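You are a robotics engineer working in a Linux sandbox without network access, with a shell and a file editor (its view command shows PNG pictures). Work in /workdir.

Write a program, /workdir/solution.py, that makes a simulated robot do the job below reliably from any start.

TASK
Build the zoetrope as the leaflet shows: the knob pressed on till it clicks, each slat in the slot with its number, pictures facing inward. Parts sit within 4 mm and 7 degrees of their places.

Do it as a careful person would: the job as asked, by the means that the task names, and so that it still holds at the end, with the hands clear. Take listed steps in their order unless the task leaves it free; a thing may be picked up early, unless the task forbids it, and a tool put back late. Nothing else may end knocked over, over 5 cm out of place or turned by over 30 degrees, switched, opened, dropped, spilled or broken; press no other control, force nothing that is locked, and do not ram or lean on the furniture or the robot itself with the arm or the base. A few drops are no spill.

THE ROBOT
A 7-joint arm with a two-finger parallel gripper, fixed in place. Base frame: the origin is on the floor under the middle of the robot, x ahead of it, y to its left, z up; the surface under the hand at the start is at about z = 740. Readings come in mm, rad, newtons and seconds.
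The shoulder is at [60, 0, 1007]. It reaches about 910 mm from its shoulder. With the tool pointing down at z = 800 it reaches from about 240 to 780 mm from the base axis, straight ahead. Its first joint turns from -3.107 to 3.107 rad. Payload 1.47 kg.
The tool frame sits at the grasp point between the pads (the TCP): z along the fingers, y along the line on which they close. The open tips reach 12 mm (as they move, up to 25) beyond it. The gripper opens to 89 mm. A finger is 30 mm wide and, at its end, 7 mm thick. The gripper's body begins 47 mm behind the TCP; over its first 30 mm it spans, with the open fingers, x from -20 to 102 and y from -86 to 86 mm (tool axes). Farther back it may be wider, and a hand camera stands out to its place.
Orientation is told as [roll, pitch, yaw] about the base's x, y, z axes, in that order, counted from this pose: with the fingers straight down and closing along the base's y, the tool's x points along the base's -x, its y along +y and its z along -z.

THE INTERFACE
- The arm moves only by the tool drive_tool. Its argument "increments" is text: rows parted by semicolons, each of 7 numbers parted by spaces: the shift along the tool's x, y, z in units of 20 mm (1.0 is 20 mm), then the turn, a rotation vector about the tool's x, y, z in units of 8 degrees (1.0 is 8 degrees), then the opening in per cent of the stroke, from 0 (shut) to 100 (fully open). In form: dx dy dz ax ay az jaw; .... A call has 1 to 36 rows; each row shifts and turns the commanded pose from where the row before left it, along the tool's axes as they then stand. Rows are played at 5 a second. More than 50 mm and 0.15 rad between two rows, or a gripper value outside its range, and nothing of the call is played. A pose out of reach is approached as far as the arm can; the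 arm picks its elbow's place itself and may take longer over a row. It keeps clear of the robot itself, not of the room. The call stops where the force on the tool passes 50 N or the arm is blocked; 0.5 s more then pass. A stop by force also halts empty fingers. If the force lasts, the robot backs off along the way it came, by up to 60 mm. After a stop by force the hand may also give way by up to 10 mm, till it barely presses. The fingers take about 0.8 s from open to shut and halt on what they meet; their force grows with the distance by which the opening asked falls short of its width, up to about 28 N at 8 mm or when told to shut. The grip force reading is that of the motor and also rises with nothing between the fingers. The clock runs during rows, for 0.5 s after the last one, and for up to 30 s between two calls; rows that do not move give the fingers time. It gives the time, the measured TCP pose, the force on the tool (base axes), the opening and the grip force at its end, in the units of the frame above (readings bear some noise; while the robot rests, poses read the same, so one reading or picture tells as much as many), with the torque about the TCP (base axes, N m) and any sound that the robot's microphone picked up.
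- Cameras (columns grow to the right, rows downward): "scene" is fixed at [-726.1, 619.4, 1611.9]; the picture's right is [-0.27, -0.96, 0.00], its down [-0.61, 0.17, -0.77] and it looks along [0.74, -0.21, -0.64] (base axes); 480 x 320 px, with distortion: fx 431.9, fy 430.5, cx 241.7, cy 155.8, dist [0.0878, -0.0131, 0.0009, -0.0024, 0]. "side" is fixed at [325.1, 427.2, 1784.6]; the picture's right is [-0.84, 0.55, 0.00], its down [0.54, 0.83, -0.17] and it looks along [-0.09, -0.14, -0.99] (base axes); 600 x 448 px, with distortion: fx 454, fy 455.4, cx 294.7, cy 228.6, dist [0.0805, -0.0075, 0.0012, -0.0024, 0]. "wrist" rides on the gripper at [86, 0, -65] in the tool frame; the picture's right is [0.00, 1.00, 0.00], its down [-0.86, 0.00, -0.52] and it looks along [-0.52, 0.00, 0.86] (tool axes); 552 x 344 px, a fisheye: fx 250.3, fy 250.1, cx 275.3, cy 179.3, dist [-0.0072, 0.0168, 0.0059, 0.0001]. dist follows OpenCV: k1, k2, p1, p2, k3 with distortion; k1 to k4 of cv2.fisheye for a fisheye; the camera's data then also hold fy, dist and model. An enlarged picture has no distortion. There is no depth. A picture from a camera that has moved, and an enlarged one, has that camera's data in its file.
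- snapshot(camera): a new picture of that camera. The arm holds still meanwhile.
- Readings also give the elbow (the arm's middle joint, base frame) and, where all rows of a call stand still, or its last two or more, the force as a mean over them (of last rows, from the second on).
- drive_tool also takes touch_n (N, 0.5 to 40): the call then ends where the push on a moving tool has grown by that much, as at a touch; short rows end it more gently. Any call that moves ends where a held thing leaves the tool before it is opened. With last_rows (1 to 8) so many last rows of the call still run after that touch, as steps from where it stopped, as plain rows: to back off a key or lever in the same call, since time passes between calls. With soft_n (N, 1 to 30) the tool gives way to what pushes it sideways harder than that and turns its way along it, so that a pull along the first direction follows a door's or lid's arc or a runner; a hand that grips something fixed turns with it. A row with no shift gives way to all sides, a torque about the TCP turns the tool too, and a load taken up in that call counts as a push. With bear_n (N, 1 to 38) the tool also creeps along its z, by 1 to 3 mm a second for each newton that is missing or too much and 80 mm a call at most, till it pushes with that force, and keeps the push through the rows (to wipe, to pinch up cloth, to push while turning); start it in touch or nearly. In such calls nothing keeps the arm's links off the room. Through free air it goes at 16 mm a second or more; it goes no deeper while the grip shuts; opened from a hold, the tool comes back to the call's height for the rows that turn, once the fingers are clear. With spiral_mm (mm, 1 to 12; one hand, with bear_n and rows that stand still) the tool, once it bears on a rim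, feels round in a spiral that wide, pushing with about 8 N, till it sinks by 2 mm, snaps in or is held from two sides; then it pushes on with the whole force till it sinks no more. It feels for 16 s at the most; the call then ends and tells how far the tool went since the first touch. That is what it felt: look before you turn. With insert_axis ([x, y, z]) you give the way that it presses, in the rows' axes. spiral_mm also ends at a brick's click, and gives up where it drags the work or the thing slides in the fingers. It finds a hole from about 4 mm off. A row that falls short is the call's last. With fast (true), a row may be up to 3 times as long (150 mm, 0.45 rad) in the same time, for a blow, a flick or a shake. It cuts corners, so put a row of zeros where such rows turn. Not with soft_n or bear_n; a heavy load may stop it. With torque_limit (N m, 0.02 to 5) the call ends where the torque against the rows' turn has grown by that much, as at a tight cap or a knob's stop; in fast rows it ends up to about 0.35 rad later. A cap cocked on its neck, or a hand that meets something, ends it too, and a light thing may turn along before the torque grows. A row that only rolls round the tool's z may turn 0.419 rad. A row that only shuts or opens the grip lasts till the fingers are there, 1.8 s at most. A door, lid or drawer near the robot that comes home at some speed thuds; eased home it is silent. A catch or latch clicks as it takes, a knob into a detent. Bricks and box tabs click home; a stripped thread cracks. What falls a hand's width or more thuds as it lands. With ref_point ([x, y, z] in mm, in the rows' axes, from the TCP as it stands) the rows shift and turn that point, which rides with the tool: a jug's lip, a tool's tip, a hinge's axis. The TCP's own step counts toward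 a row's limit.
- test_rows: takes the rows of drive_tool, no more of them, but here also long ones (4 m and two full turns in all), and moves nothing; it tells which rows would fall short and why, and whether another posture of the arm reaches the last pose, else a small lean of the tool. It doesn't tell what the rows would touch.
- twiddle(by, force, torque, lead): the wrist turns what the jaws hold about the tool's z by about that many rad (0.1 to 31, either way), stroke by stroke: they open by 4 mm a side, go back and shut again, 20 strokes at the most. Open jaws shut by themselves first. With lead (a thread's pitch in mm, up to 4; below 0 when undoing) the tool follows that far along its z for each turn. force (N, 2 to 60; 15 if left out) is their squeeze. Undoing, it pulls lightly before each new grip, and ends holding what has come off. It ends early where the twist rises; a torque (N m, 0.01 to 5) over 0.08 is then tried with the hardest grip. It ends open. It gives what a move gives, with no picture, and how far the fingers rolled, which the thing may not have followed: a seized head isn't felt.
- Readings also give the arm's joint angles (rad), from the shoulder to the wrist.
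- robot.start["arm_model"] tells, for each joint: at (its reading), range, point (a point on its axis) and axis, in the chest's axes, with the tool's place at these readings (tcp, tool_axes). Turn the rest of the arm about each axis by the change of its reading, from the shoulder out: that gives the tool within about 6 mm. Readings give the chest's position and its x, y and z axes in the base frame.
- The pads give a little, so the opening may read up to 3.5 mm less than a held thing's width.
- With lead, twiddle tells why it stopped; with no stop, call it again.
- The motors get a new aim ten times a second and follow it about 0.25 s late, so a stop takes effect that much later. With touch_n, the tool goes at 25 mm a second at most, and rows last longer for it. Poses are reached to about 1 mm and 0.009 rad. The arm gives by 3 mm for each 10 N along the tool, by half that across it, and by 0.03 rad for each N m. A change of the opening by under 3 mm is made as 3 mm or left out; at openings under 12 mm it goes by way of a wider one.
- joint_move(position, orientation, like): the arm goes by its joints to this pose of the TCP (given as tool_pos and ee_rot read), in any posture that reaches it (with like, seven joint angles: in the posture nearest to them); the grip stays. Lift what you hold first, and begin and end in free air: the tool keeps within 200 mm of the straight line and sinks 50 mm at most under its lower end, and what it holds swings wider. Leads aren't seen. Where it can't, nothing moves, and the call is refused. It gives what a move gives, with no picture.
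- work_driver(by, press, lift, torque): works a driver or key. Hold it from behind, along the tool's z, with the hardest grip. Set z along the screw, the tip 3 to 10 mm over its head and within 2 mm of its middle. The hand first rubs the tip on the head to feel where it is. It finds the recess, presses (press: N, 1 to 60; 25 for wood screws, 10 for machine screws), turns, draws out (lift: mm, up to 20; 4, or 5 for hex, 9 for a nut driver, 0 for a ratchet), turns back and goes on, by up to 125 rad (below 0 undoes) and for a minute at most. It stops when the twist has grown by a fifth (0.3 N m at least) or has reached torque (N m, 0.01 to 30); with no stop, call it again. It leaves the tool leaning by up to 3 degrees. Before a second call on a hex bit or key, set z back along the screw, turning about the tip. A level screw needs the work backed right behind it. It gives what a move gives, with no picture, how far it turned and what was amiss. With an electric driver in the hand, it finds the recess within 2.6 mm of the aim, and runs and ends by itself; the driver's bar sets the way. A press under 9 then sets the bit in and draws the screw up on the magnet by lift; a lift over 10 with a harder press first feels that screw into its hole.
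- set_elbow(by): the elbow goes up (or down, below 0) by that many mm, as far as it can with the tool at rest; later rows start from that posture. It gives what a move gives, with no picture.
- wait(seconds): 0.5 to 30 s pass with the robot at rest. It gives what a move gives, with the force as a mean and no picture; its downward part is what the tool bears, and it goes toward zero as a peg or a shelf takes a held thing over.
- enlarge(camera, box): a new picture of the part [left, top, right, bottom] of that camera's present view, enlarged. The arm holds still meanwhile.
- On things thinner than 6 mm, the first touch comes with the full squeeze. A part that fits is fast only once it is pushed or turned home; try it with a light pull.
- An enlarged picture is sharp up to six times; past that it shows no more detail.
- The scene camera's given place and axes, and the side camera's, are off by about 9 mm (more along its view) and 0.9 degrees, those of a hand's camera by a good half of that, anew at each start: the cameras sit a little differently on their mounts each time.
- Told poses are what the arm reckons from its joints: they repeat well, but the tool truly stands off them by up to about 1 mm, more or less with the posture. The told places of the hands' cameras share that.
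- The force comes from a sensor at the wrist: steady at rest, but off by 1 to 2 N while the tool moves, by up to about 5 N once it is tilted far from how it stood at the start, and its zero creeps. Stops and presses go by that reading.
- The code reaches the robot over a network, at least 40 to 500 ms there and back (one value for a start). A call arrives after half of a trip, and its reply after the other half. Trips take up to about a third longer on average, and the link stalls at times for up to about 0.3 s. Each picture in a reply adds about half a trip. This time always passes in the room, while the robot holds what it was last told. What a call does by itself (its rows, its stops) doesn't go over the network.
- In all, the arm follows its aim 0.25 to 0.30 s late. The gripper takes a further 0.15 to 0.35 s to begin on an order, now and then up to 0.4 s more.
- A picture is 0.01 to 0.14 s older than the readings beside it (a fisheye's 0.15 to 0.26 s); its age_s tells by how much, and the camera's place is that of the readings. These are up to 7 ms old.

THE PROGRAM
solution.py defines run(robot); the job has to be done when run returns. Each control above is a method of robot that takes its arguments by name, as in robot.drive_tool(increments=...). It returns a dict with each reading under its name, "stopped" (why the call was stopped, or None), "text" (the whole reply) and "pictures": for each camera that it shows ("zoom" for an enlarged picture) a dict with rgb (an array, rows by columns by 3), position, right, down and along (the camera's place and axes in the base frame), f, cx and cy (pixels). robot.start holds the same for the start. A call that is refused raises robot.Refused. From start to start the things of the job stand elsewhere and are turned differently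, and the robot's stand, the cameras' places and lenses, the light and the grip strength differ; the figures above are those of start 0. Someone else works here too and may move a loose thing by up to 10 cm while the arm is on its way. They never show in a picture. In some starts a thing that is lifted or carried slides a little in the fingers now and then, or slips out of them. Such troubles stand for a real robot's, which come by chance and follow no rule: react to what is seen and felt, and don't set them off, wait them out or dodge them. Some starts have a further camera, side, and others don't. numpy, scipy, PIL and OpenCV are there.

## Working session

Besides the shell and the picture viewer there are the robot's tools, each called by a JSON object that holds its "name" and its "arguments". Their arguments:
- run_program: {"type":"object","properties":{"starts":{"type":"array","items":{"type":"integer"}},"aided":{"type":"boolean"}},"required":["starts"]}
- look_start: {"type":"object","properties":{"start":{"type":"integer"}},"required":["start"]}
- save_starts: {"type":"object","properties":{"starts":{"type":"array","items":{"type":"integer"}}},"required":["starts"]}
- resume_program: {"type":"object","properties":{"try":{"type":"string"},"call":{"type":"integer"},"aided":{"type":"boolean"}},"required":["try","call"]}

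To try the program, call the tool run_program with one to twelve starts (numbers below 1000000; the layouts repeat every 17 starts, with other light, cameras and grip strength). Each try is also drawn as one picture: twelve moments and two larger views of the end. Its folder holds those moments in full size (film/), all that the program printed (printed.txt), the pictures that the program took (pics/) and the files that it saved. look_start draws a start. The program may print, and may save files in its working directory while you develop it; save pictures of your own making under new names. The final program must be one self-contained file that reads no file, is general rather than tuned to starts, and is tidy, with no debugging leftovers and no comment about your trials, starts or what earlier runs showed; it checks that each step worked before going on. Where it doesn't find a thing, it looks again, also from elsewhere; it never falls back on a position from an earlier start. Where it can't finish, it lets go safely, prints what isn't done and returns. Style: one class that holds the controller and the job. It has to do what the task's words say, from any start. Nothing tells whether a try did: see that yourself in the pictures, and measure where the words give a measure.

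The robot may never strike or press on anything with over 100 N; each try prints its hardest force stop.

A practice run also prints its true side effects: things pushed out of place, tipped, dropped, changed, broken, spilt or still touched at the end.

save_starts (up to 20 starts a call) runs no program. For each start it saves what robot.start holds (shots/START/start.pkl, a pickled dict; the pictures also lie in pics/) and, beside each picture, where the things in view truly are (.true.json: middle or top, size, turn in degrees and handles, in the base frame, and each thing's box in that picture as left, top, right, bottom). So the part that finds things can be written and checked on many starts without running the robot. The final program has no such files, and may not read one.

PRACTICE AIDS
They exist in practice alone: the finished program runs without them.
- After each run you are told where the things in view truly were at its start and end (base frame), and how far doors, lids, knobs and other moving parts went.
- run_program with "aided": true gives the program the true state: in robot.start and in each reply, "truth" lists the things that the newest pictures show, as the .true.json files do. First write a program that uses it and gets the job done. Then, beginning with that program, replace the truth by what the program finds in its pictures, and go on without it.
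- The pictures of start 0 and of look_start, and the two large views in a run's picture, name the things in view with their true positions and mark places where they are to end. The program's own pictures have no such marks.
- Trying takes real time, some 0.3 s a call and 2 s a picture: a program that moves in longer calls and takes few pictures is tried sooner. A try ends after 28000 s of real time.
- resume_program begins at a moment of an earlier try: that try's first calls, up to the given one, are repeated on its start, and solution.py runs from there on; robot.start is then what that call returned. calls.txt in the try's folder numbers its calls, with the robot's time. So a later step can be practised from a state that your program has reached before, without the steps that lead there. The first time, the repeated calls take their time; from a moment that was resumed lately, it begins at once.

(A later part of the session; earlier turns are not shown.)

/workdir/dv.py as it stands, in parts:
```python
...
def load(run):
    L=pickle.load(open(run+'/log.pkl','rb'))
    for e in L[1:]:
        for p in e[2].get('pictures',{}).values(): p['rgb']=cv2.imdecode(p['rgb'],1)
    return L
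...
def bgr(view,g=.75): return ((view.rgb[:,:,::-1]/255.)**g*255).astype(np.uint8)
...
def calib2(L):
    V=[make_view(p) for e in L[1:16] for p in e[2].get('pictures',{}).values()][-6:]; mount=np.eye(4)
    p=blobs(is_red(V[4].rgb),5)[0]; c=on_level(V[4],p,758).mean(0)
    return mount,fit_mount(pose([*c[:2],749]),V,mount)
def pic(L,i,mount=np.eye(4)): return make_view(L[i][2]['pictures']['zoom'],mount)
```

```bash
cd /workdir && sed -n 1,300p src/d_job.py
```

```text
    def note(self, *words):
        pass

    # Finding the kit

    def survey(self, outward):
        stations = [carry(self.mat, [0, along, 0]) for along in (-285, -95, 95, 285)]
        if np.linalg.norm(stations[0] - self.tool[:3, 3]) > np.linalg.norm(stations[-1] - self.tool[:3, 3]):
            stations.reverse()
        return [self.look_from(station + outward * self.mat[:3, 0] + 380 * UP, station, 215) for station in stations]

    def find(self, names):
        """Looks the table over for these things, from other places while any is missing."""
        for name in names:
            self.things.pop(name, None)
        for outward in (-55, 55, -140):
            views = self.survey(outward)
            if len(names) > len(STACK):
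                self.mat, self.mat_half = find_mat(views, self.things['base'][2, 3])
            missing = [name for name in names if name not in self.things]
            if 'turntable' in missing:
                self.find_turntable(views)
            if 'turntable' not in self.things:
                continue
            if any(name in SLATS for name in missing):
                self.find_slats(views, [name for name in SLATS if name in missing])
            if any(name in SMALL_PARTS for name in missing):
                self.find_parts(views, [name for name in SMALL_PARTS if name in missing])
            if all(name in self.things for name in names):
                return
        raise Unfinished(f'not found: {[name for name in names if name not in self.things]}')

    def find_turntable(self, views):
        table = rough_turntable(views, self.mat, self.mat_half)
        if table is not None:
            self.things['turntable'] = table
            if not self.measure_loose_turntable():
                del self.things['turntable']

    def measure_loose_turntable(self):
        """Measures the turntable on the mat from above, and learns its numbers."""
        centre = self.things['turntable'][:3, 3]
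        view = self.look_from(centre + 240 * UP, centre, 118)
        table = rough_turntable([view], self.mat, self.mat_half)
        if table is None:
            return False
        for _ in range(2):
            table = turn_to_numbers(view, table)
            score, table = settle('turntable', table, [view], [5, 5, .01, .001, .001, .05], (span(6), span(6), [0]))
        self.note('turntable', table[:3, 3], bearing_of(table[:3, 0]) / DEGREE - 90, score)
        self.things['turntable'] = table
        if score < .6 or not within(view, project(view, carry(table, pieces_of('turntable')[-1]))).all():
            return False
        self.band, self.glyphs = number_band(view, table), table_glyphs(view, table)
        return True

    def above_holders(self, points, _view):
        return points[:, 2] > self.mat[2, 3] + 15

    def find_slats(self, views, names):
        """Looks at the face of every unknown slat and reads its number."""
        under = self.relief(8, without=SMALL_PARTS)
        places = [frame for score, frame in scan_slats(views, self.mat, self.mat_half)
                  if score > .2 and under(frame[None, :3, 3])[0] < self.mat[2, 3] + 5][:len(names) + 5]
        likely, spare = places[:len(names)], places[len(names):]
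        self.things.update({f'unread {index}': frame for index, frame in enumerate(likely)})
        found = []
        while len(found) < len(names) and likely + spare:
            likely.sort(key=lambda frame: distance(frame, self.tool))
            frame = (likely or spare).pop(0)
            target = carry(frame, 14 * UP)
            view = self.look_from(target - 125 * frame[:3, 1] + 165 * UP, target, 56)
            score, frame = settle('slat', frame, [view], [2, 2, .01, .003, .003, .02],
                                  (span(26, 1.3), span(10, .8), [0]), self.above_holders)
            likeness = [(slat_glyph(view, frame) * self.glyphs[SLATS.index(name)]).sum() for name in names]
            self.note('slat face', names[np.argmax(likeness)], frame[:3, 3], score, np.sort(likeness)[-2:])
            if score > .5 and max(likeness) > .7 and all(distance(frame, other) > 30 for other, _ in found):
                found.append((frame, likeness))
        self.things = {name: frame for name, frame in self.things.items() if not name.startswith('unread')}
        if found:
            for row, column in zip(*linear_sum_assignment([likeness for _, likeness in found], maximize=True)):
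                self.things[names[column]] = found[row][0]

    def find_parts(self, views, names):
        """Gives each of the small parts the place that fits it best."""
        under, places = self.relief(5), []
        sightings = [(strength, place, view) for view in views
                     for strength, place in standing_out(view, raised(self.mat, 5), self.mat_half + [35, 90])]
        for _, place, view in sorted(sightings, key=lambda sighting: -sighting[0]):
            if self.in_sight(place, view.frame[:3, 3], under) and all(np.linalg.norm(place - other) > 7 for other in places):
                places.append(place)
        finds = []
        for place, name in product(places[:24], names):
            seen = [view for view in showing(views, place) if self.in_sight(place, view.frame[:3, 3], under)]
            if seen:
                score, frame = search_part(name, place, seen, self.mat[2, 3] - np.array([0, MAT_THICKNESS]))
                colours = [colour_fits(name, colour) for colour in colour_of(name, frame, seen)]
                finds.append((score * (.2 + .8 * np.mean(colours or [0])), name, frame))
        spots, table = [], {}
        for score, name, frame in sorted(finds, key=lambda find: -find[0]):
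            if score > .3:
                near = [index for index, spot in enumerate(spots) if np.hypot(*(spot - frame[:3, 3])[:2]) < 14]
                if not near:
                    spots.append(frame[:3, 3])
                table.setdefault((near[0] if near else len(spots) - 1, name), (score, frame))
        scores = np.array([[table.get((spot, name), [0])[0] for name in names] for spot in range(len(spots))])
        for spot, column in zip(*linear_sum_assignment(scores.reshape(-1, len(names)), maximize=True)):
            if scores[spot, column]:
                self.things[names[column]] = table[spot, names[column]][1]
                self.note('part', names[column], scores[spot, column], self.things[names[column]][:3, 3], tilt_of(self.things[names[column]]) / DEGREE, len(places))

    # Taking hold

    def measure_loose(self, name, views):
        """Measures a loose round thing in close pictures. Tells whether it is still there."""
        frame = self.things[name]
        if name == 'turntable':
            score, frame = settle(name, frame, views, [2, 2, .3, .003, .003, .02], (span(5), span(5), [0]))
        else:
            floor = frame[2, 3] - depth_of(name, frame[:3, :3])
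            levels = self.mat[2, 3] - np.array([0, 4.5, MAT_THICKNESS]) if len(views) == 1 else floor + span(3, 1.5)
            score, frame = search_part(name, frame[:3, 3], views, levels, 8 if len(views) == 1 else 4.8)
            if not any(colour_fits(name, colour) for colour in colour_of(name, frame, views)):
                score = 0
            if name != 'knob' and frame[2, 2] < 0:
                frame = frame @ pose(rotation=turn([np.pi, 0, 0]))
            upright = pose([*frame[:2, 3], self.mat[2, 3] + depth_of(name, np.eye(3))])
            if tilt_of(frame) < 20 * DEGREE and distance(upright, frame) < 6:
                level_score, upright = settle(name, upright, views, [2, 2, .03, 1e-4, 1e-4, 1e-4], (span(3), span(3), [0]))
                if level_score > score - .06 > 0:
                    score, frame = level_score, upright
        last = support(name, frame, views[-1:])[0]
        self.note('loose', name, len(views), frame[:3, 3], tilt_of(frame) / DEGREE, score, last)
        if min(score, last) < .42:
            return False
        self.things[name] = frame
        return True

    def seat_of(self, name):
        """The height of a stacked thing's origin."""
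        heights = [depth_of(other, np.eye(3)) + depth_of(other, FINGERS_DOWN) for other in STACK[:STACK.index(name)]]
        return self.things['base'][2, 3] + BOSS_TOP + sum(heights) + depth_of(name, np.eye(3))

    def on_spindle(self, name, yaw, height=None):
        return pose([*self.things['base'][:2, 3], self.seat_of(name) if height is None else height], turn(yaw * UP))

    def plan_placing(self, name, hold, under=None):
        """The best yaw for a held part on the spindle, with its cost; None if there is none."""
        tip = self.things['base'][2, 3] + SPINDLE_TOP + depth_of(name, np.eye(3))
        outward = bearing_of(self.things['base'][:3, 3] - SHOULDER)
        options = []
        for yaw in np.arange(24) * np.pi / 12:
            low, high = (self.on_spindle(name, yaw, height) @ inverse(hold) for height in (None, tip + HOVER))
            if reachable(low, 5) and reachable(high, 5):
                cost = .15 * abs(to_polar(high)[5] - to_polar(self.tool)[5]) + .1 * abs(to_polar(high)[5])
                if name == 'turntable':
                    cost += 2 * abs(wrap(yaw - outward + 105 * DEGREE))
                if under:
                    cost += max(-self.clearance(raised(low, 15), hand_points(width_of(name) + GAP), under), 0) / 5
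                options.append((cost, yaw))
        return min(options, default=None)

    def plan_grasp(self, name):
        """The best pose in which to shut the fingers on a round thing."""
        frame, width = self.things[name], width_of(name)
        _, bottom, top = ROUND[name][0][-1]
        under, wide = self.relief(3, without=[name]), self.relief(10, without=SMALL_PARTS + [name])
        points = hand_points(width + GAP, width)
        sides = [frame] if name in ('knob', 'turntable') else [frame, frame @ pose(rotation=turn([np.pi, 0, 0]))]
        line = np.outer(np.linspace(max(bottom, -top), top, 9), UP)
        now, options = to_polar(self.tool), []
        headings = np.arange(0, 360, 30 if name == 'turntable' else 15) * DEGREE
        for side, heading, lean in product(sides, headings, np.arange(-72, 33, 8) * DEGREE):
            rise = bearing_of(side[2, :2]) if tilt_of(side) > DEGREE and name != 'turntable' else 0
            aimed = side @ tool_pose((0, 0, 0), rise + heading, lean)
            if aimed[2, 2] > -np.cos(52 * DEGREE):
                continue
            offset = np.clip(-22 * aimed[2, 0], -8, 8)
            for depth in np.arange(top + 5, 0, -1.):
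                tool = aimed @ pose([-offset, 0, depth - fingertips(width)])
                if not (reachable(tool, 3) and reachable(raised(tool, 40), 3)):
                    break
                if self.clearance(tool, points, under) > 2:
                    touch = carry(inverse(tool) @ side, line)
                    covered = np.mean((abs(touch[:, 0]) < 14) & (touch[:, 2] < fingertips(width) - .5))
                    crowded = self.clearance(raised(tool, 12), hand_points(width + GAP + 8), under) < 4
                    hidden = not self.in_sight(frame[:3, 3], carry(raised(tool, 40), self.told_camera[:3, 3]), wide)
                    cost = (4 * (1 - covered) + abs(lean) + 4 * max(LEAST_LEAN - lean, 0) + 3 * (lean < LEAST_LEAN)
                            + .5 * (np.pi - tilt_of(tool)) + abs(tool[2, 1]) + crowded + .4 * hidden
                            + .25 * abs(to_polar(tool)[5] - now[5]) + .05 * abs(to_polar(tool)[5]))
                    options.append((cost, tool, side, lean))
                    break
        best = None
        for cost, tool, side, lean in sorted(options, key=lambda option: option[0])[:40]:
            placing = self.plan_placing(name, inverse(tool) @ side) if lean >= LEAST_LEAN else (0, None)
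            if placing and (best is None or cost + placing[0] < best[0]):
                best = cost + placing[0], tool, side, lean
        if best is None:
            raise Unfinished(f'no way to take the {name}')
        self.note('grasp', name, best[0], 'lean', best[3] / DEGREE, to_polar(best[1])[[0, 2]], to_polar(best[1])[3:] / DEGREE)
        return best[1], best[2]

    def take(self, name, tool, frame):
        """Comes down on a thing from above, shuts the fingers and lifts it."""
        self.drive([raised(tool, self.tool[2, 3] - tool[2, 3])], rest=1)
        if not self.drive([tool], pace=4, touch_n=5) and self.tool[2, 3] > tool[2, 3] + 2.5:
            self.drive([raised(self.tool, 40)])
            return False
        opening = self.opening
        self.set_opening(0)
        tool = reading_pose(self.reading)
        self.note('shut', name, self.reading['opening'], self.reading['finger_force'], self.reading['wrist_force'])
        if not -4.5 < self.reading['opening'] - width_of(name) < 2.5:
            self.set_opening(opening)
            self.drive([raised(self.tool, 40)])
            return False
        self.held, self.hold = name, between_pads(inverse(tool) @ frame, name)
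        return self.drive([raised(self.tool, 32)], pace=12, rest=1)

    def approach(self, name):
        """Measures a round thing from above and again from the hand's place over it. Gives the grasp, if it is there."""
        centre = self.things[name][:3, 3]
        views = [] if name == 'turntable' else [self.look_from(centre + 175 * UP, centre, 45)]
        if not (self.measure_loose(name, views) if views else self.measure_loose_turntable()):
            return None
        self.opening = width_of(name) + GAP
        tool, frame = self.plan_grasp(name)
        for _ in range(3):
            self.travel(raised(tool, 40))
            view = self.look(frame[:3, 3], 105 if name == 'turntable' else 45)
            if not self.in_sight(frame[:3, 3], view.frame[:3, 3], self.relief(8, without=SMALL_PARTS + [name])):
                return tool, frame
            views.append(view)
            if not self.measure_loose(name, views):
                return None
            tool, frame = self.plan_grasp(name)
            step = inverse(self.tool) @ raised(tool, 40)
            if np.linalg.norm(step[:3, 3]) < 15 and np.linalg.norm(turn_vector(step[:3, :3])) < .3:
                return tool, frame
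        self.travel(raised(tool, 40))
        return tool, frame

    def pick_round(self, name):
        for _ in range(5):
            grasp = self.approach(name)
            if grasp is None:
                self.find([name])
            elif self.take(name, *grasp):
                return
        raise Unfinished(f'the {name} could not be taken')

    def let_go(self, opening, rise):
        if self.held:
            self.things[self.held] = self.tool @ self.hold
        self.held = None
        self.set_opening(opening)
        self.drive([raised(self.tool, rise)], pace=20, rest=3)

    # The stack

    def measure_hold(self, view):
        """Measures how a round thing sits in the fingers. Tells whether it is there."""
        name, tool = self.held, reading_pose(self.reading)
        yaw = bearing_of(self.hold[1, :2]) - np.pi / 2
        square = pose(rotation=turn((round(yaw * 6 / np.pi) * np.pi / 6 if name == 'turntable' else yaw) * UP))
        frame = tool @ self.hold @ square
        spread = [1, 1, 1, .002, .1, .01 if name == 'turntable' else 1e-4]

        def off_pads(points, _view):
            return np.abs(np.abs(carry(inverse(frame), points)[:, 1]) - width_of(name) / 2) > 1.5

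        score, found = settle(name, frame, [view], spread, ([0], span(2, .5), span(1)), off_pads)
        first = score
        for slip in np.array([0, -8, 8, -18, 18]) * DEGREE:
            other = settle(name, frame @ pose(rotation=turn([0, slip, 0])), [view], spread,
                           (span(6), span(1.5, .75), span(9)), off_pads)
            if other[0] > score + .04:
                score, found = other
        hold = inverse(tool) @ found @ inverse(square)
        self.note('hold', name, first, score, (hold[:3, 3] - self.hold[:3, 3]), turn_vector(hold[:3, :3] @ self.hold[:3, :3].T) / DEGREE)
        if score > .5:
            self.hold = hold
        return score > .5

    def measure_spindle(self, view):
        base = self.things['base']
        score, base = settle('base', base, [view], [1, 1, .001, 1e-5, 1e-5, 1e-5], (span(3, .5), span(3, .5), [0]),
                             lambda points, _: points[:, 2] > base[2, 3] + SPINDLE_TOP - 12)
        self.note('spindle', score, base[:3, 3] - self.things['base'][:3, 3])
        if score > .5:
            self.things['base'] = base

    def thread(self, name):
        """Puts the held part on the spindle and lets it go."""
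        foot = depth_of(name, np.eye(3))
        tip = self.things['base'][2, 3] + SPINDLE_TOP + foot
        _, yaw = self.plan_placing(name, self.hold, self.relief(3, without=['base']))

        def at(height):
```

```bash
cd /workdir && sed -n 300,560p src/d_job.py; cat src/z_dev.py src/x_full.py src/x_exp.py ed.py nt.sh dv.py state.py
```

```text
        def at(height):
            return self.on_spindle(name, yaw, height) @ inverse(self.hold)

        def height():
            return (reading_pose(self.reading) @ self.hold)[2, 3]

        for attempt in range(4):
            self.travel(at(tip + HOVER))
            if name == 'turntable':
                view = self.look(carry(self.tool, [35, 0, 30]), 75)
            else:
                view = self.look(self.on_spindle(name, yaw, tip + HOVER / 2 - 2)[:3, 3], 42)
                self.measure_spindle(view)
            if not self.measure_hold(view):
                return False
            lowest, points = self.seat_of(name), hand_points(width_of(name) + 6, width_of(name))
            lowest += max(2.5 - self.clearance(at(lowest), points, self.relief(2)), 0)
            self.drive([at(tip + HOVER), at(tip + 4)], pace=20, rest=3)
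            entered = self.drive([at(tip - 7)], pace=1.5, rest=0, touch_n=6)
            self.note('enter', name, entered, height() - tip, self.reading['wrist_force'])
            if not entered and height() > tip - 4:
                self.drive(rest=3, bear_n=10, spiral_mm=4, insert_axis=(-self.tool[2, :3]).tolist())
                self.tool = reading_pose(self.reading)
                self.note('spiral', height() - tip, self.reading['text'].split('\n')[-1])
            if height() < tip - 4:
                self.drive([raised(self.tool, lowest + .5 - (self.tool @ self.hold)[2, 3])], pace=3, touch_n=10)
                self.note('down', name, height() - self.seat_of(name), lowest - self.seat_of(name), self.reading['wrist_force'], self.reading['stopped'])
                if height() < lowest + (9 if name == 'knob' else 4):
                    break
            self.drive([raised(self.tool, tip + HOVER - height())], pace=10)
        else:
            raise Unfinished(f'the {name} does not go onto the spindle')
        self.let_go(width_of(name) + 6, tip - foot + 45 - self.tool[2, 3])
        return True

    def press_knob(self):
        """Presses the knob with the shut fingertips till it clicks."""
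        top = carry(self.things['knob'], depth_of('knob', FINGERS_DOWN) * UP)
        outward = bearing_of(top - SHOULDER)
        options = [tool_pose(top, outward, lean * DEGREE) @ pose([15 * (lean > 0), 0, -fingertips(0)]) for lean in range(0, 40, 5)]
        tool = next(tool for tool in options if reachable(raised(tool, 30), 3))
        self.opening = 0
        for _ in range(3):
            self.travel(raised(tool, 30))
            self.drive([raised(tool, -10)], pace=3, touch_n=4)
            for force in (18, 28, 38):
                self.drive(rest=6, bear_n=force, insert_axis=(-self.tool[2, :3]).tolist())
                self.note('press', force, reading_pose(self.reading)[:3, 3] - tool[:3, 3], self.reading['wrist_force'], self.reading['stopped'])
                clicked = any(sound in self.reading['text'] for sound in ('snap', 'click'))
                if clicked:
                    break
            self.drive([raised(self.tool, 35)], pace=10, rest=3)
            self.tool = reading_pose(self.reading)
            if clicked:
                return
        raise Unfinished('the knob does not click')

    def height_on_spindle(self, name):
        """How far over its seat a part sits on the spindle; None if it is not there."""
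        seat = self.on_spindle(name, 0)
        if name == 'turntable':
            view = self.look(seat[:3, 3], 115)
            seat = turn_to_numbers(view, seat, self.band)
        else:
            view = self.look(seat[:3, 3] + 8 * UP, 45)
        score, frame = settle(name, seat, [view], [.05, .05, 2, .005, .005, .02 if name == 'turntable' else 1e-4],
                              ([0], [0], np.arange(-2, 25, .7)))
        self.note('seated', name, score, frame[:3, 3] - seat[:3, 3], tilt_of(frame) / DEGREE)
        if score < .4:
            return None
        self.things[name] = frame
        return frame[2, 3] - seat[2, 3]

    def lean_of_hold(self):
        """The tool's lean at which the held part stands upright."""
        return np.arctan2(self.hold[0, 2], -self.hold[2, 2])

    def set_down(self, name):
        """Sets the held part upright on a free spot of the mat, well away from the spindle."""
        under, wide = self.relief(3), self.relief(48)
        points = hand_points(width_of(name) + 8, width_of(name))
        spots = carry(self.mat, grid(*(span(size - 50, 15) for size in self.mat_half), [0]))
        spots = [spot for spot in spots[wide(spots) < self.mat[2, 3] + 1]
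                 if np.linalg.norm(spot - self.things['base'][:3, 3]) > ELBOW_ROOM + 20
                 and 330 < np.hypot(*(spot - SHOULDER)[:2]) < 640]
        leans = set(np.maximum(self.lean_of_hold(), np.array([-30, -26, -22, -18]) * DEGREE))
        options = []
        for spot in sorted(spots, key=lambda spot: np.linalg.norm(spot - self.tool[:3, 3]))[:16]:
            for heading, lean in product(np.arange(24) * np.pi / 12, leans):
                tool = tool_pose(spot, heading, lean) @ pose(-self.hold[:3, 3])
                rest = depth_of(name, (tool @ self.hold)[:3, :3]) + .5
                fall = max(1.5 - self.clearance(raised(tool, rest), points, under), 0)
                tool = raised(tool, rest + fall)
                if reachable(tool, 5) and reachable(raised(tool, 40), 5):
                    cost = fall / 20 + tilt_of(tool @ self.hold) + .05 * abs(to_polar(tool)[5] - to_polar(self.tool)[5])
                    options.append((cost, fall, tool))
        if not options:
            raise Unfinished(f'no free spot to stand the {name} on')
        _, fall, tool = min(options, key=lambda option: option[0])
        self.note('set down', name, fall, tilt_of(tool @ self.hold) / DEGREE, tool[:3, 3])
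        self.travel(raised(tool, 30))
        if self.drive([raised(tool, 6)], pace=5, rest=0, touch_n=4):
            self.drive([tool], pace=2, touch_n=4)
        self.let_go(width_of(name) + 8, 40)

    def make_room(self):
        """Moves the parts away that the turntable would hang over."""
        for name in STACK[STACK.index('turntable') + 1:]:
            for _ in range(3):
                if np.hypot(*(self.things[name] - self.things['base'])[:2, 3]) < ELBOW_ROOM - 8:
                    self.pick_round(name)
                    self.set_down(name)

    def stack(self, name):
        if name == 'turntable':
            self.make_room()
        for _ in range(6):
            self.pick_round(name)
            if self.lean_of_hold() < LEAST_LEAN - DEGREE:
                self.set_down(name)
                continue
            if self.thread(name):
                height = self.height_on_spindle(name)
                if height is not None:
                    if name == 'knob':
                        self.press_knob()
                    return
            raise Unfinished(f'the {name} is lost')
        raise Unfinished(f'the {name} is not on the spindle')

    # The slats

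    def slot(self, name, turned=0.):
        table = self.things['turntable']
        return self.on_spindle('turntable', bearing_of(table[:3, 0]) + turned, table[2, 3]) @ slot_frame(SLATS.index(name) + 1)

    def plan_slat(self, name, turned=0.):
        """How to hold a slat so that both its holder and its slot are in reach; None if they are not."""
        options = []
        for side, lean in product((0, np.pi), np.array([0, 6, 12, 18, 24]) * DEGREE):
            grip = slat_grip(side, lean)
            start, end = self.things[name] @ grip, self.slot(name, turned) @ grip
            if all(reachable(tool, 4) for tool in (start, raised(start, 105), end, raised(end, SLAT_HOVER))):
                swing = abs(to_polar(start)[5] - to_polar(end)[5]) + abs(to_polar(start)[5] - to_polar(self.tool)[5])
                options.append((10 * lean + .2 * swing, grip))
        return min(options, key=lambda option: option[0], default=(0, None))[1]

    def measure_turntable(self, view):
        table = turn_to_numbers(view, self.on_spindle('turntable', 0, self.things['turntable'][2, 3]), self.band)
        score, table = settle('turntable', table, [view], [1, 1, .01, 1e-4, 1e-4, .01], (span(2), span(2), [0]),
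                              lambda points, _: np.hypot(*(points - table[:3, 3])[:, :2].T) > 30)
        self.note('table', score, table[:3, 3] - self.things['turntable'][:3, 3], wrap(bearing_of(table[:3, 0]) - bearing_of(self.things['turntable'][:3, 0])) / DEGREE)
        if score > .3:
            self.things['turntable'] = table
            self.things['base'][:2, 3] = table[:2, 3]
            self.things.update({name: self.slot(name) for name in SLATS if name in self.done})
        return score > .3

    def look_at_drum(self):
        centre = self.things['turntable'][:3, 3]
        view = self.look_from(centre + 270 * UP, centre + 30 * UP, 112)
        self.measure_turntable(view)
        return view

    def bring_slot_into_reach(self, name):
        """Turns the drum by a seated slat till this slot, and as many as may be of the next, can be reached."""
        waiting = [name] + [other for other in SLAT_ORDER if other not in self.done and other != name]
        for _ in range(4):
            if self.plan_slat(name) is not None:
                return

            def merit(angle):
                served = [self.plan_slat(other, angle) is not None for other in waiting[:6]]
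                return (served + [False]).index(False) - .2 * abs(angle)

            wanted = max(span(180, 10) * DEGREE, key=merit)
            wanted += np.sign(wanted) * 5 * DEGREE
            arcs = []
            for handle, side in product(set(self.done) & set(SLATS), (0, np.pi)):
                arc = []
                for angle in np.linspace(0, wanted, int(abs(wanted) / (3 * DEGREE)) + 2):
                    tool = self.slot(handle, angle) @ slat_grip(side, 0)
                    if not reachable(raised(tool, 45), 4):
                        break
                    arc.append(tool)
                arcs.append((len(arc), handle, arc))
            length, handle, arc = max(arcs, key=lambda option: option[:2], default=(0, None, None))
            if length < 2:
                break
            self.note('turn', wanted / DEGREE, handle, length * 3)
            self.opening = SLAT_OPENING
            self.travel(raised(arc[0], 45))
            if self.drive([arc[0]], pace=4, touch_n=5):
                self.set_opening(0)
                self.drive(arc[1:], rest=3)
                self.note('turned', self.reading['wrist_force'], self.reading['stopped'])
                self.things['turntable'] = self.tool @ inverse(arc[0]) @ self.things['turntable']
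            self.let_go(SLAT_OPENING, 45)
            self.look_at_drum()
        raise Unfinished(f'the slot of {name} is out of reach')

    def pick_slat(self, name):
        for _ in range(4):
            grip = self.plan_slat(name)
            self.opening = SLAT_OPENING + 4
            self.travel(raised(self.things[name] @ grip, 50))
            view = self.look(carry(self.things[name], 18 * UP), 48)
            score, frame = settle('slat', self.things[name], [view], [2, 2, .01, .02, .003, .03],
                                  (span(5), span(5, .7), [0]), self.above_holders)
            self.note('slat', name, score, (frame[:3, 3] - self.things[name][:3, 3]) @ frame[:3, :3], turn_vector(self.things[name][:3, :3].T @ frame[:3, :3]) / DEGREE)
            if score < .45:
                self.find([name])
                continue
            self.things[name] = frame
            if self.take(name, frame @ grip, frame):
                return
        raise Unfinished(f'{name} could not be taken')

    def insert(self, name):
        for attempt in range(3):
            self.travel(raised(self.slot(name) @ inverse(self.hold), SLAT_HOVER))
            self.measure_turntable(self.look(self.things['turntable'][:3, 3], 118))
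            tool = reading_pose(self.reading)
            view = self.look(carry(tool @ self.hold, [0, 0, 10]), 52)
            score, frame = settle('slat', tool @ self.hold, [view], [1, .1, 1, .005, .03, .005], (span(4), [0], span(8)))
            hold = inverse(tool) @ frame
            self.note('hold', name, score, (hold[:3, 3] - self.hold[:3, 3]), turn_vector(hold[:3, :3] @ self.hold[:3, :3].T) / DEGREE)
            seated = self.slot(name) @ inverse(self.hold)
            self.drive([raised(seated, SLAT_HOVER)], rest=1)
            self.drive([raised(seated, 19)], pace=20, rest=2)
            self.drive([raised(seated, -1.5)], pace=2, touch_n=8)
            short = self.reading['tool_pos'][2] - seated[2, 3]
            self.note('insert', name, short, self.reading['wrist_force'], self.reading['stopped'])
            if short < 3:
                self.tool = reading_pose(self.reading)
                self.let_go(SLAT_OPENING, 50)
                self.things[name] = self.slot(name)
                view = self.look(carry(self.things[name], 18 * UP), 48)
                return
            self.drive([raised(seated, SLAT_HOVER)], pace=20)
        raise Unfinished(f'{name} does not go into its slot')

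    def build(self):
        self.find_mat_roughly()
        self.take_posture()
        self.calibrate()
        self.find(STACK + SLATS)
        for name in STACK:
            self.stack(name)
            self.done.append(name)
        self.look_at_drum()
        for name in SLAT_ORDER:
            self.bring_slot_into_reach(name)
            self.pick_slat(name)
            self.insert(name)
            self.done.append(name)
        self.look_at_drum()


import pickle as _pk, traceback as _tb, time as _time
np.set_printoptions(precision=2, suppress=True, linewidth=200)
class Logged:
    def __init__(s, robot):
        s.r = robot; s.start = robot.start; s.Refused = robot.Refused; s.log = [('start', {}, dict(robot.start), '')]; s.tag = ''
    def __getattr__(s, name):
        def call(**k):
            r = getattr(s.r, name)(**k); d = dict(r)
            d['pictures'] = {c: dict(p, rgb=cv2.imencode('.png', p['rgb'], [cv2.IMWRITE_PNG_COMPRESSION, 1])[1]) for c, p in r.get('pictures', {}).items()}
            s.log.append((name, k, d, s.tag)); return r
        return call
    def save(s): _pk.dump(s.log, open('log.pkl', 'wb'))
def _fmt(w):
    if isinstance(w, (float, np.floating)): return '%.2f' % w
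    return str(w)
def devrun(robot, body, resume=False):
    L = Logged(robot); notes = []
    if resume:
        b = ZoetropeBuilder.__new__(ZoetropeBuilder); b.__dict__.update(_pk.loads(_z.decompress(_b64.b64decode(STATE)))); b.robot = L; b.reading = robot.start
    else: b = ZoetropeBuilder(L)
    def note(*w):
        notes.append('[%d] ' % (len(L.log) - 1) + ' '.join(_fmt(x) for x in w)); L.notes = notes
    b.note = note; t0 = _time.time()
    try: body(b); res = 'FINISHED'
    except Unfinished as e: res = 'UNFINISHED ' + str(e)
    except Exception: res = 'CRASH ' + _tb.format_exc()[-700:]
    for i, e in enumerate(L.log):
        if e[2].get('stopped') and 'touch' not in e[2]['stopped']: notes.append('[%d] STOP %s' % (i, e[2]['stopped']))
        for l in e[2].get('text', '').split('\n'):
            if 'sound' in l or 'heard' in l or 'reach' in l: notes.append('[%d] TEXT %s' % (i, l))
    notes.sort(key=lambda n: int(n[1:n.index(']')]))
    open('notes.txt', 'w').write('\n'.join(notes + [res]) + '\n'); L.save(); print(res, 'real %.0f s' % (_time.time() - t0))

def run(robot): devrun(robot, lambda b: b.build())

def body(b):
    name='slat 3'; seated=b.slot(name)@inverse(b.hold)
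    b.note('hold',b.hold[:3,3])
    def st(tag):
        m=reading_pose(b.reading); d=inverse(seated)@m
        b.note(tag,d[:3,3],turn_vector(d[:3,:3])*1000,'F',np.array(b.reading['wrist_force'])@seated[:3,:3],'T',np.array(b.reading['ft_torque'])@seated[:3,:3])
    corner=lambda: carry(b.tool@b.hold,[20*np.sign(b.hold[0,0]),0,-40])
    b.drive([raised(seated,40)],pace=20,rest=3); st(40); b.look(corner(),30)
    b.drive([raised(seated,17)],pace=4,rest=3); st(17); b.look(corner(),30); b.look(b.things['turntable'][:3,3],118)
    for h in (15,13,11.5,10,8.5,7):
        b.drive([raised(seated,h)],pace=4,rest=4); st(h)
        if h in (13,10,7): b.look(corner(),30)
    b.drive([raised(seated,17)],pace=4,rest=3); st(17)
    b.drive([raised(seated,100)],pace=20,rest=3); b.measure_turntable(b.look(b.things['turntable'][:3,3],118))
def run(robot): devrun(robot, body, True)
s=path=None
def edit(p):
    global s,path
    if path: save()
    path='/workdir/src/'+p; s=open(path).read()
def save(): open(path,'w').write(s)
def rep(a,b,new):
    global s
    i=s.index(a); j=s.index(b,i); s=s[:i]+new+s[j:]
def sub(a,b):
    global s
    assert a in s,a; s=s.replace(a,b)
#!/bin/bash
# nt.sh RUN [grep -v pattern]
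for d in runs/$1*; do echo "== $d"; grep -Ev "${2:-slat face|^\[[0-9]+\] (loose|part|grasp)}" $d/notes.txt | cut -c1-${3:-170}; done
import pickle,glob,json,time,re,sys
from lib import *
from mont import mont
np.set_printoptions(precision=2,suppress=True,linewidth=200)
WORDS='one two three four five six seven eight nine ten eleven twelve'.split()
NM={'collar':'thrust collar','bearing':'ball bearing','weight':'hub weight','sleeve':'spacer sleeve','turntable':'slotted turntable'}
def truth(s):
    T={}
    for f in glob.glob(f'shots/{s%17}/pics/*.true.json'):
        for t in json.load(open(f))['things']: T[t['name']]=t
    return T
def load(run):
    L=pickle.load(open(run+'/log.pkl','rb'))
    for e in L[1:]:
        for p in e[2].get('pictures',{}).values(): p['rgb']=cv2.imdecode(p['rgb'],1)
    return L
def views(L,pat,mount=np.eye(4)): return [make_view(p,mount) for e in L[1:] if re.fullmatch(pat,e[3]) for p in e[2].get('pictures',{}).values()]
def calib(L):
    V=views(L,'cal')[-6:]; mount=np.eye(4)
    p=blobs(is_red(V[4].rgb),5)[0]; c=on_level(V[4],p,758).mean(0)
    return mount,fit_mount(pose([*c[:2],749]),V,mount)
def bgr(view,g=.75): return ((view.rgb[:,:,::-1]/255.)**g*255).astype(np.uint8)
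def draw(view,items,scale=2,crop=None,keep=None):
    im=cv2.resize(bgr(view),None,fx=scale,fy=scale,interpolation=cv2.INTER_CUBIC)
    for name,fr in items:
        for u,v in outline(name,fr,view,keep)[1]:
            if abs(u)<1e4 and abs(v)<1e4: cv2.circle(im,(int((u+.5)*scale),int((v+.5)*scale)),1,(255,0,255),-1)
    if crop is not None:
        c=(project(view,items[0][1][:3,3])+.5)*scale; im=cv2.getRectSubPix(im,(crop,crop),tuple(map(float,c)))
    return im
def startof(run): return int(re.search(r'start(\d+)',run).group(1))
def calib2(L):
    V=[make_view(p) for e in L[1:16] for p in e[2].get('pictures',{}).values()][-6:]; mount=np.eye(4)
    p=blobs(is_red(V[4].rgb),5)[0]; c=on_level(V[4],p,758).mean(0)
    return mount,fit_mount(pose([*c[:2],749]),V,mount)
def pic(L,i,mount=np.eye(4)): return make_view(L[i][2]['pictures']['zoom'],mount)
"""state.py RUN CALL [out]: replays the run's own solution.py up to CALL; writes src/y_state.py with the builder's state"""
import sys,pickle,base64,zlib,cv2,numpy as np,types
def replay(run,call,hook=None):
    L=pickle.load(open(run+'/log.pkl','rb'))
    m=types.ModuleType('sol'); exec(open(run+'/solution.py').read(),m.__dict__)
    class Stop(BaseException): pass
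    class R:
        class Refused(Exception): pass
        start=L[0][2]; i=0
        def __getattr__(s,name):
            def f(**k):
                if s.i>=call: raise Stop
                s.i+=1; e=L[s.i]; assert e[0]==name,(s.i,name,e[0])
                d=dict(e[2]); d['pictures']={c:dict(p,rgb=cv2.imdecode(p['rgb'],1)) for c,p in d.get('pictures',{}).items()}; return d
            return f
    r=R(); b=m.ZoetropeBuilder(r)
    if hook: hook(b,r)
    try: b.build()
    except Stop: pass
    except m.Unfinished: pass
    return b
def dump(b):
    st={k:v for k,v in b.__dict__.items() if k not in('robot','note','reading') and not callable(v)}
    st['lens']=dict(st['lens'],rgb=np.zeros_like(st['lens']['rgb']))
    return st
if __name__=='__main__':
    st=dump(replay(sys.argv[1],int(sys.argv[2])))
    pickle.dump(st,open('state.pkl','wb'))
    open('src/y_state.py','w').write('import base64 as _b64, zlib as _z\nSTATE=%r\n'%base64.b64encode(zlib.compress(pickle.dumps(st))))
    print({k:v for k,v in st.items() if k in('held','done','opening')})
```

View /workdir/start0/pics/000_wrist.png

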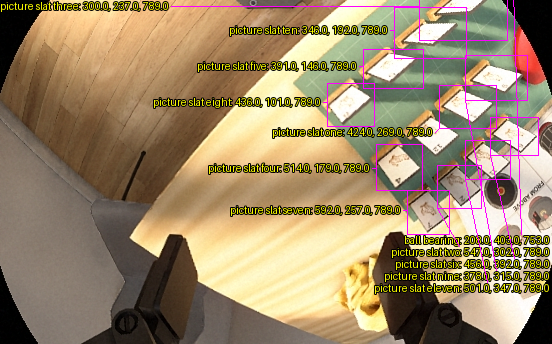

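```bash
cd /workdir && ./nt.sh 011_start3 | tail -60; ls runs; ls runs/011_start3 | head -20; cat runs/011_start3/printed.txt | tail -30
```

```text
[87] spindle 0.53 [0.12 0.49 0.  ]
[87] hold bearing 0.93 0.93 [0.13 1.15 0.59] [ 0.02 -0.51 -0.  ]
[89] enter bearing True -6.81 [-0.2, 0.0, -0.3]
[90] down bearing 0.90 0.70 [2.1, 0.0, 1.0] None
[93] seated bearing 0.76 [-0.07  0.26 -0.33] 0.51
[95] turntable [234.39 663.03 770.84] -212.14 0.92
[100] shut turntable 28.80 28.10 [-0.1, 0.3, 0.0]
[103] hold turntable 0.79 0.79 [-0.75  0.97  0.14] [ 0.14  0.23 -0.25]
[105] enter turntable True -7.27 [-0.3, -0.2, -2.5]
[106] down turntable 0.03 0.00 [-0.8, 0.4, -1.4] None
[109] seated turntable 0.73 [ 0.1   0.02 -0.21] 0.16
[116] shut weight 42.20 27.50 [-0.4, -0.3, -0.1]
[119] spindle 0.63 [-0.05 -0.29 -0.  ]
[119] hold weight 0.81 0.81 [0.49 0.99 0.46] [ 0.04 -0.04 -0.  ]
[121] enter weight True -7.58 [-0.7, 0.0, -1.4]
[122] down weight 0.12 0.00 [-0.2, 0.1, -1.2] None
[125] seated weight 0.78 [ 0.07  0.2  -0.59] 0.36
[132] shut sleeve 17.60 27.40 [-0.4, 0.2, 0.1]
[135] spindle 0.66 [-0.11  0.25  0.  ]
[135] hold sleeve 0.90 0.90 [ 0.87  0.92 -0.59] [-0.    0.57  0.  ]
[137] enter sleeve True -7.19 [-0.5, 0.0, -0.4]
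[138] down sleeve 0.61 0.45 [-1.2, -0.2, -0.2] None
[141] seated sleeve 0.70 [0.03 0.08 0.83] 0.11
[148] shut knob 25.60 28.00 [0.0, 0.1, -0.2]
[151] spindle 0.60 [-0.21  0.22  0.  ]
[151] hold knob 0.90 0.90 [-0.16  0.63  0.2 ] [0.  0.6 0. ]
[153] enter knob True -7.18 [-0.2, -0.2, -0.2]
[154] down knob 1.92 0.00 [-0.6, -0.4, 2.1] None
[157] seated knob 0.90 [-0.03 -0.02  2.32] 0.04
[159] STOP stopped in row 12: the force on the tool changed by as much as was asked; the commanded pose now lies on the row's line, as far along as the tool got
[160] press 18 [ 0.12  0.79 -0.34] [-4.9, -6.1, 18.3] None
[161] press 28 [ 0.22  1.09 -0.64] [-7.8, -10.1, 28.2] None
[162] press 38 [-0.18  0.99 -1.44] [-10.2, -14.0, 36.9] None
[162] TEXT heard: snap
[165] table 0.96 [ 0.3  0.8 -0. ] 0.01
[167] slat slat 1 0.86 [0.48 0.58 0.  ] [-0.22 -0.05  0.11]
[170] shut slat 1 2.90 25.00 [-0.3, 0.2, 0.0]
[173] table 0.91 [-0.04 -0.22  0.  ] 0.02
[174] hold slat 1 0.29 [ 3.24 -0.24 -6.28] [-0.08 -1.97 -0.79]
[177] insert slat 1 -1.54 [0.4, -0.3, 0.6] None
[182] slat slat 2 0.79 [ 0.65  0.51 -0.  ] [-0.17 -0.03  0.03]
[185] shut slat 2 2.90 24.90 [-0.6, 0.4, 0.0]
[188] table 0.88 [-0.45  0.49  0.  ] -0.14
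[189] hold slat 2 0.17 [-0.61 -0.01 -0.27] [ 0.31 -0.56  0.07]
[192] insert slat 2 -0.73 [0.0, -0.9, 0.7] None
[197] slat slat 3 0.90 [-0.44  1.27 -0.01] [ 0.53  0.1  -0.17]
[200] shut slat 3 3.20 24.80 [-2.5, -1.6, 0.6]
[203] table 0.85 [-0.03 -0.18  0.  ] -0.14
[204] hold slat 3 0.50 [0.56 0.14 0.78] [0.11 1.07 0.98]
[207] insert slat 3 9.04 [-0.7, -0.5, 0.7] stopped in row 10: the force on the tool changed by as much as was asked; the commanded pose now lies on the row's line, as far
[207] STOP stopped in row 10: the force on the tool changed by as much as was asked; the commanded pose now lies on the row's line, as far along as the tool got
[210] table 0.85 [0.05 0.35 0.  ] -0.62
[211] hold slat 3 0.28 [-4.68  0.08  7.99] [-0.07 -0.04  0.82]
[214] insert slat 3 9.34 [0.0, -0.4, 0.8] stopped in row 10: the force on the tool changed by as much as was asked; the commanded pose now lies on the row's line, as far 
[214] STOP stopped in row 10: the force on the tool changed by as much as was asked; the commanded pose now lies on the row's line, as far along as the tool got
[217] table 0.86 [ 0.08 -0.08  0.  ] -0.77
[218] hold slat 3 0.60 [-1.58  0.16  5.03] [0.09 1.59 0.84]
[221] insert slat 3 8.84 [-0.9, -0.5, 0.6] stopped in row 10: the force on the tool changed by as much as was asked; the commanded pose now lies on the row's line, as far
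[221] STOP stopped in row 10: the force on the tool changed by as much as was asked; the commanded pose now lies on the row's line, as far along as the tool got
UNFINISHED slat 3 does not go into its slot
002_start1
003_start2
004_start2
005_start8
006_start8
007_start0
007_start1
007_start10
007_start16
007_start4
007_start5
008_start0
008_start1
008_start10
008_start11
008_start12
008_start15
008_start16
008_start2
008_start4
008_start5
008_start8
008_start9
009_start7
010_start13
010_start3
010_start6
010_start7
011_start14
011_start3
011_start6
011_start7
012_start3
calls.txt
film
film.png
log.pkl
notes.txt
pics
printed.txt
solution.py
UNFINISHED slat 3 does not go into its slot real 1107 s
```

```bash
cd /workdir && cat mont.py; cat runs/012_start3/notes.txt; python3 - <<'E'
from dv import *
L=load('runs/011_start3'); mount,base=calib2(L)
ims=[]
for i in (167,173,174,189,203,204):
    ims.append(bgr(pic(L,i,mount)))
im=np.vstack([np.hstack(ims[:3]),np.hstack(ims[3:])]); cv2.imwrite('v/m.png',im)
print(im.shape)
E
```

```text
import sys,cv2,numpy as np
def mont(files,out,cols=3,scale=1,label=True):
    ims=[]
    for f in files:
        im=cv2.imread(f) if isinstance(f,str) else f
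        if scale!=1: im=cv2.resize(im,None,fx=scale,fy=scale,interpolation=cv2.INTER_CUBIC if scale>1 else cv2.INTER_AREA)
        im=im.copy()
        if label and isinstance(f,str): cv2.putText(im,f.split('/')[-1][:-4],(3,14),0,0.5,(255,0,255),1)
        ims.append(im)
    h=max(i.shape[0] for i in ims); w=max(i.shape[1] for i in ims)
    ims=[cv2.copyMakeBorder(i,0,h-i.shape[0],0,w-i.shape[1],0) for i in ims]
    while len(ims)%cols: ims.append(np.zeros_like(ims[0]))
    cv2.imwrite(out,np.vstack([np.hstack(ims[i:i+cols]) for i in range(0,len(ims),cols)]))
if __name__=='__main__':
    mont(sys.argv[4:],sys.argv[1],int(sys.argv[2]),float(sys.argv[3]))
[0] hold [ 0.35  0.   44.73]
[1] 40 [ -0.31  -0.43 -40.24] [ 0.    1.65 -1.38] F [ 0.59  0.26 -0.3 ] T [ 0.05 -0.1  -0.01]
[3] 17 [ -0.31  -0.02 -17.54] [ 0.    1.65 -1.38] F [0.85 0.08 0.  ] T [ 0.02 -0.12 -0.02]
[6] 15 [ -0.24  -0.15 -15.34] [ 0.    1.65 -1.38] F [ 0.68  0.23 -0.1 ] T [ 0.05 -0.11 -0.03]
[7] 13 [ -0.44  -0.09 -13.64] [ 0.    1.65 -1.38] F [0.78 0.2  0.3 ] T [ 0.05 -0.12 -0.02]
[9] 11.50 [ -0.31  -0.02 -12.54] [ 0.    1.65 -1.38] F [0.75 0.11 0.2 ] T [ 0.03 -0.12 -0.02]
[10] 10 [ -0.03  -0.1  -10.44] [-2.    1.66 -1.37] F [0.42 0.4  0.  ] T [ 0.05 -0.1  -0.01]
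[12] 8.50 [-0.54 -0.07 -9.34] [ 0.    1.65 -1.38] F [ 0.34  0.11 -0.7 ] T [ 0.06 -0.08  0.  ]
[13] 7 [-0.57 -0.58 -7.64] [ 2.   -0.35 -1.38] F [-0.36 -0.94 -1.1 ] T [ 0.12 -0.08  0.01]
[15] 17 [ -0.24  -0.15 -17.34] [ 0.    1.65 -1.38] F [0.53 0.06 0.3 ] T [ 0.02 -0.1  -0.01]
[17] table 0.86 [-0.06  0.52  0.  ] -1.54
FINISHED
(1104, 1656, 3)
```

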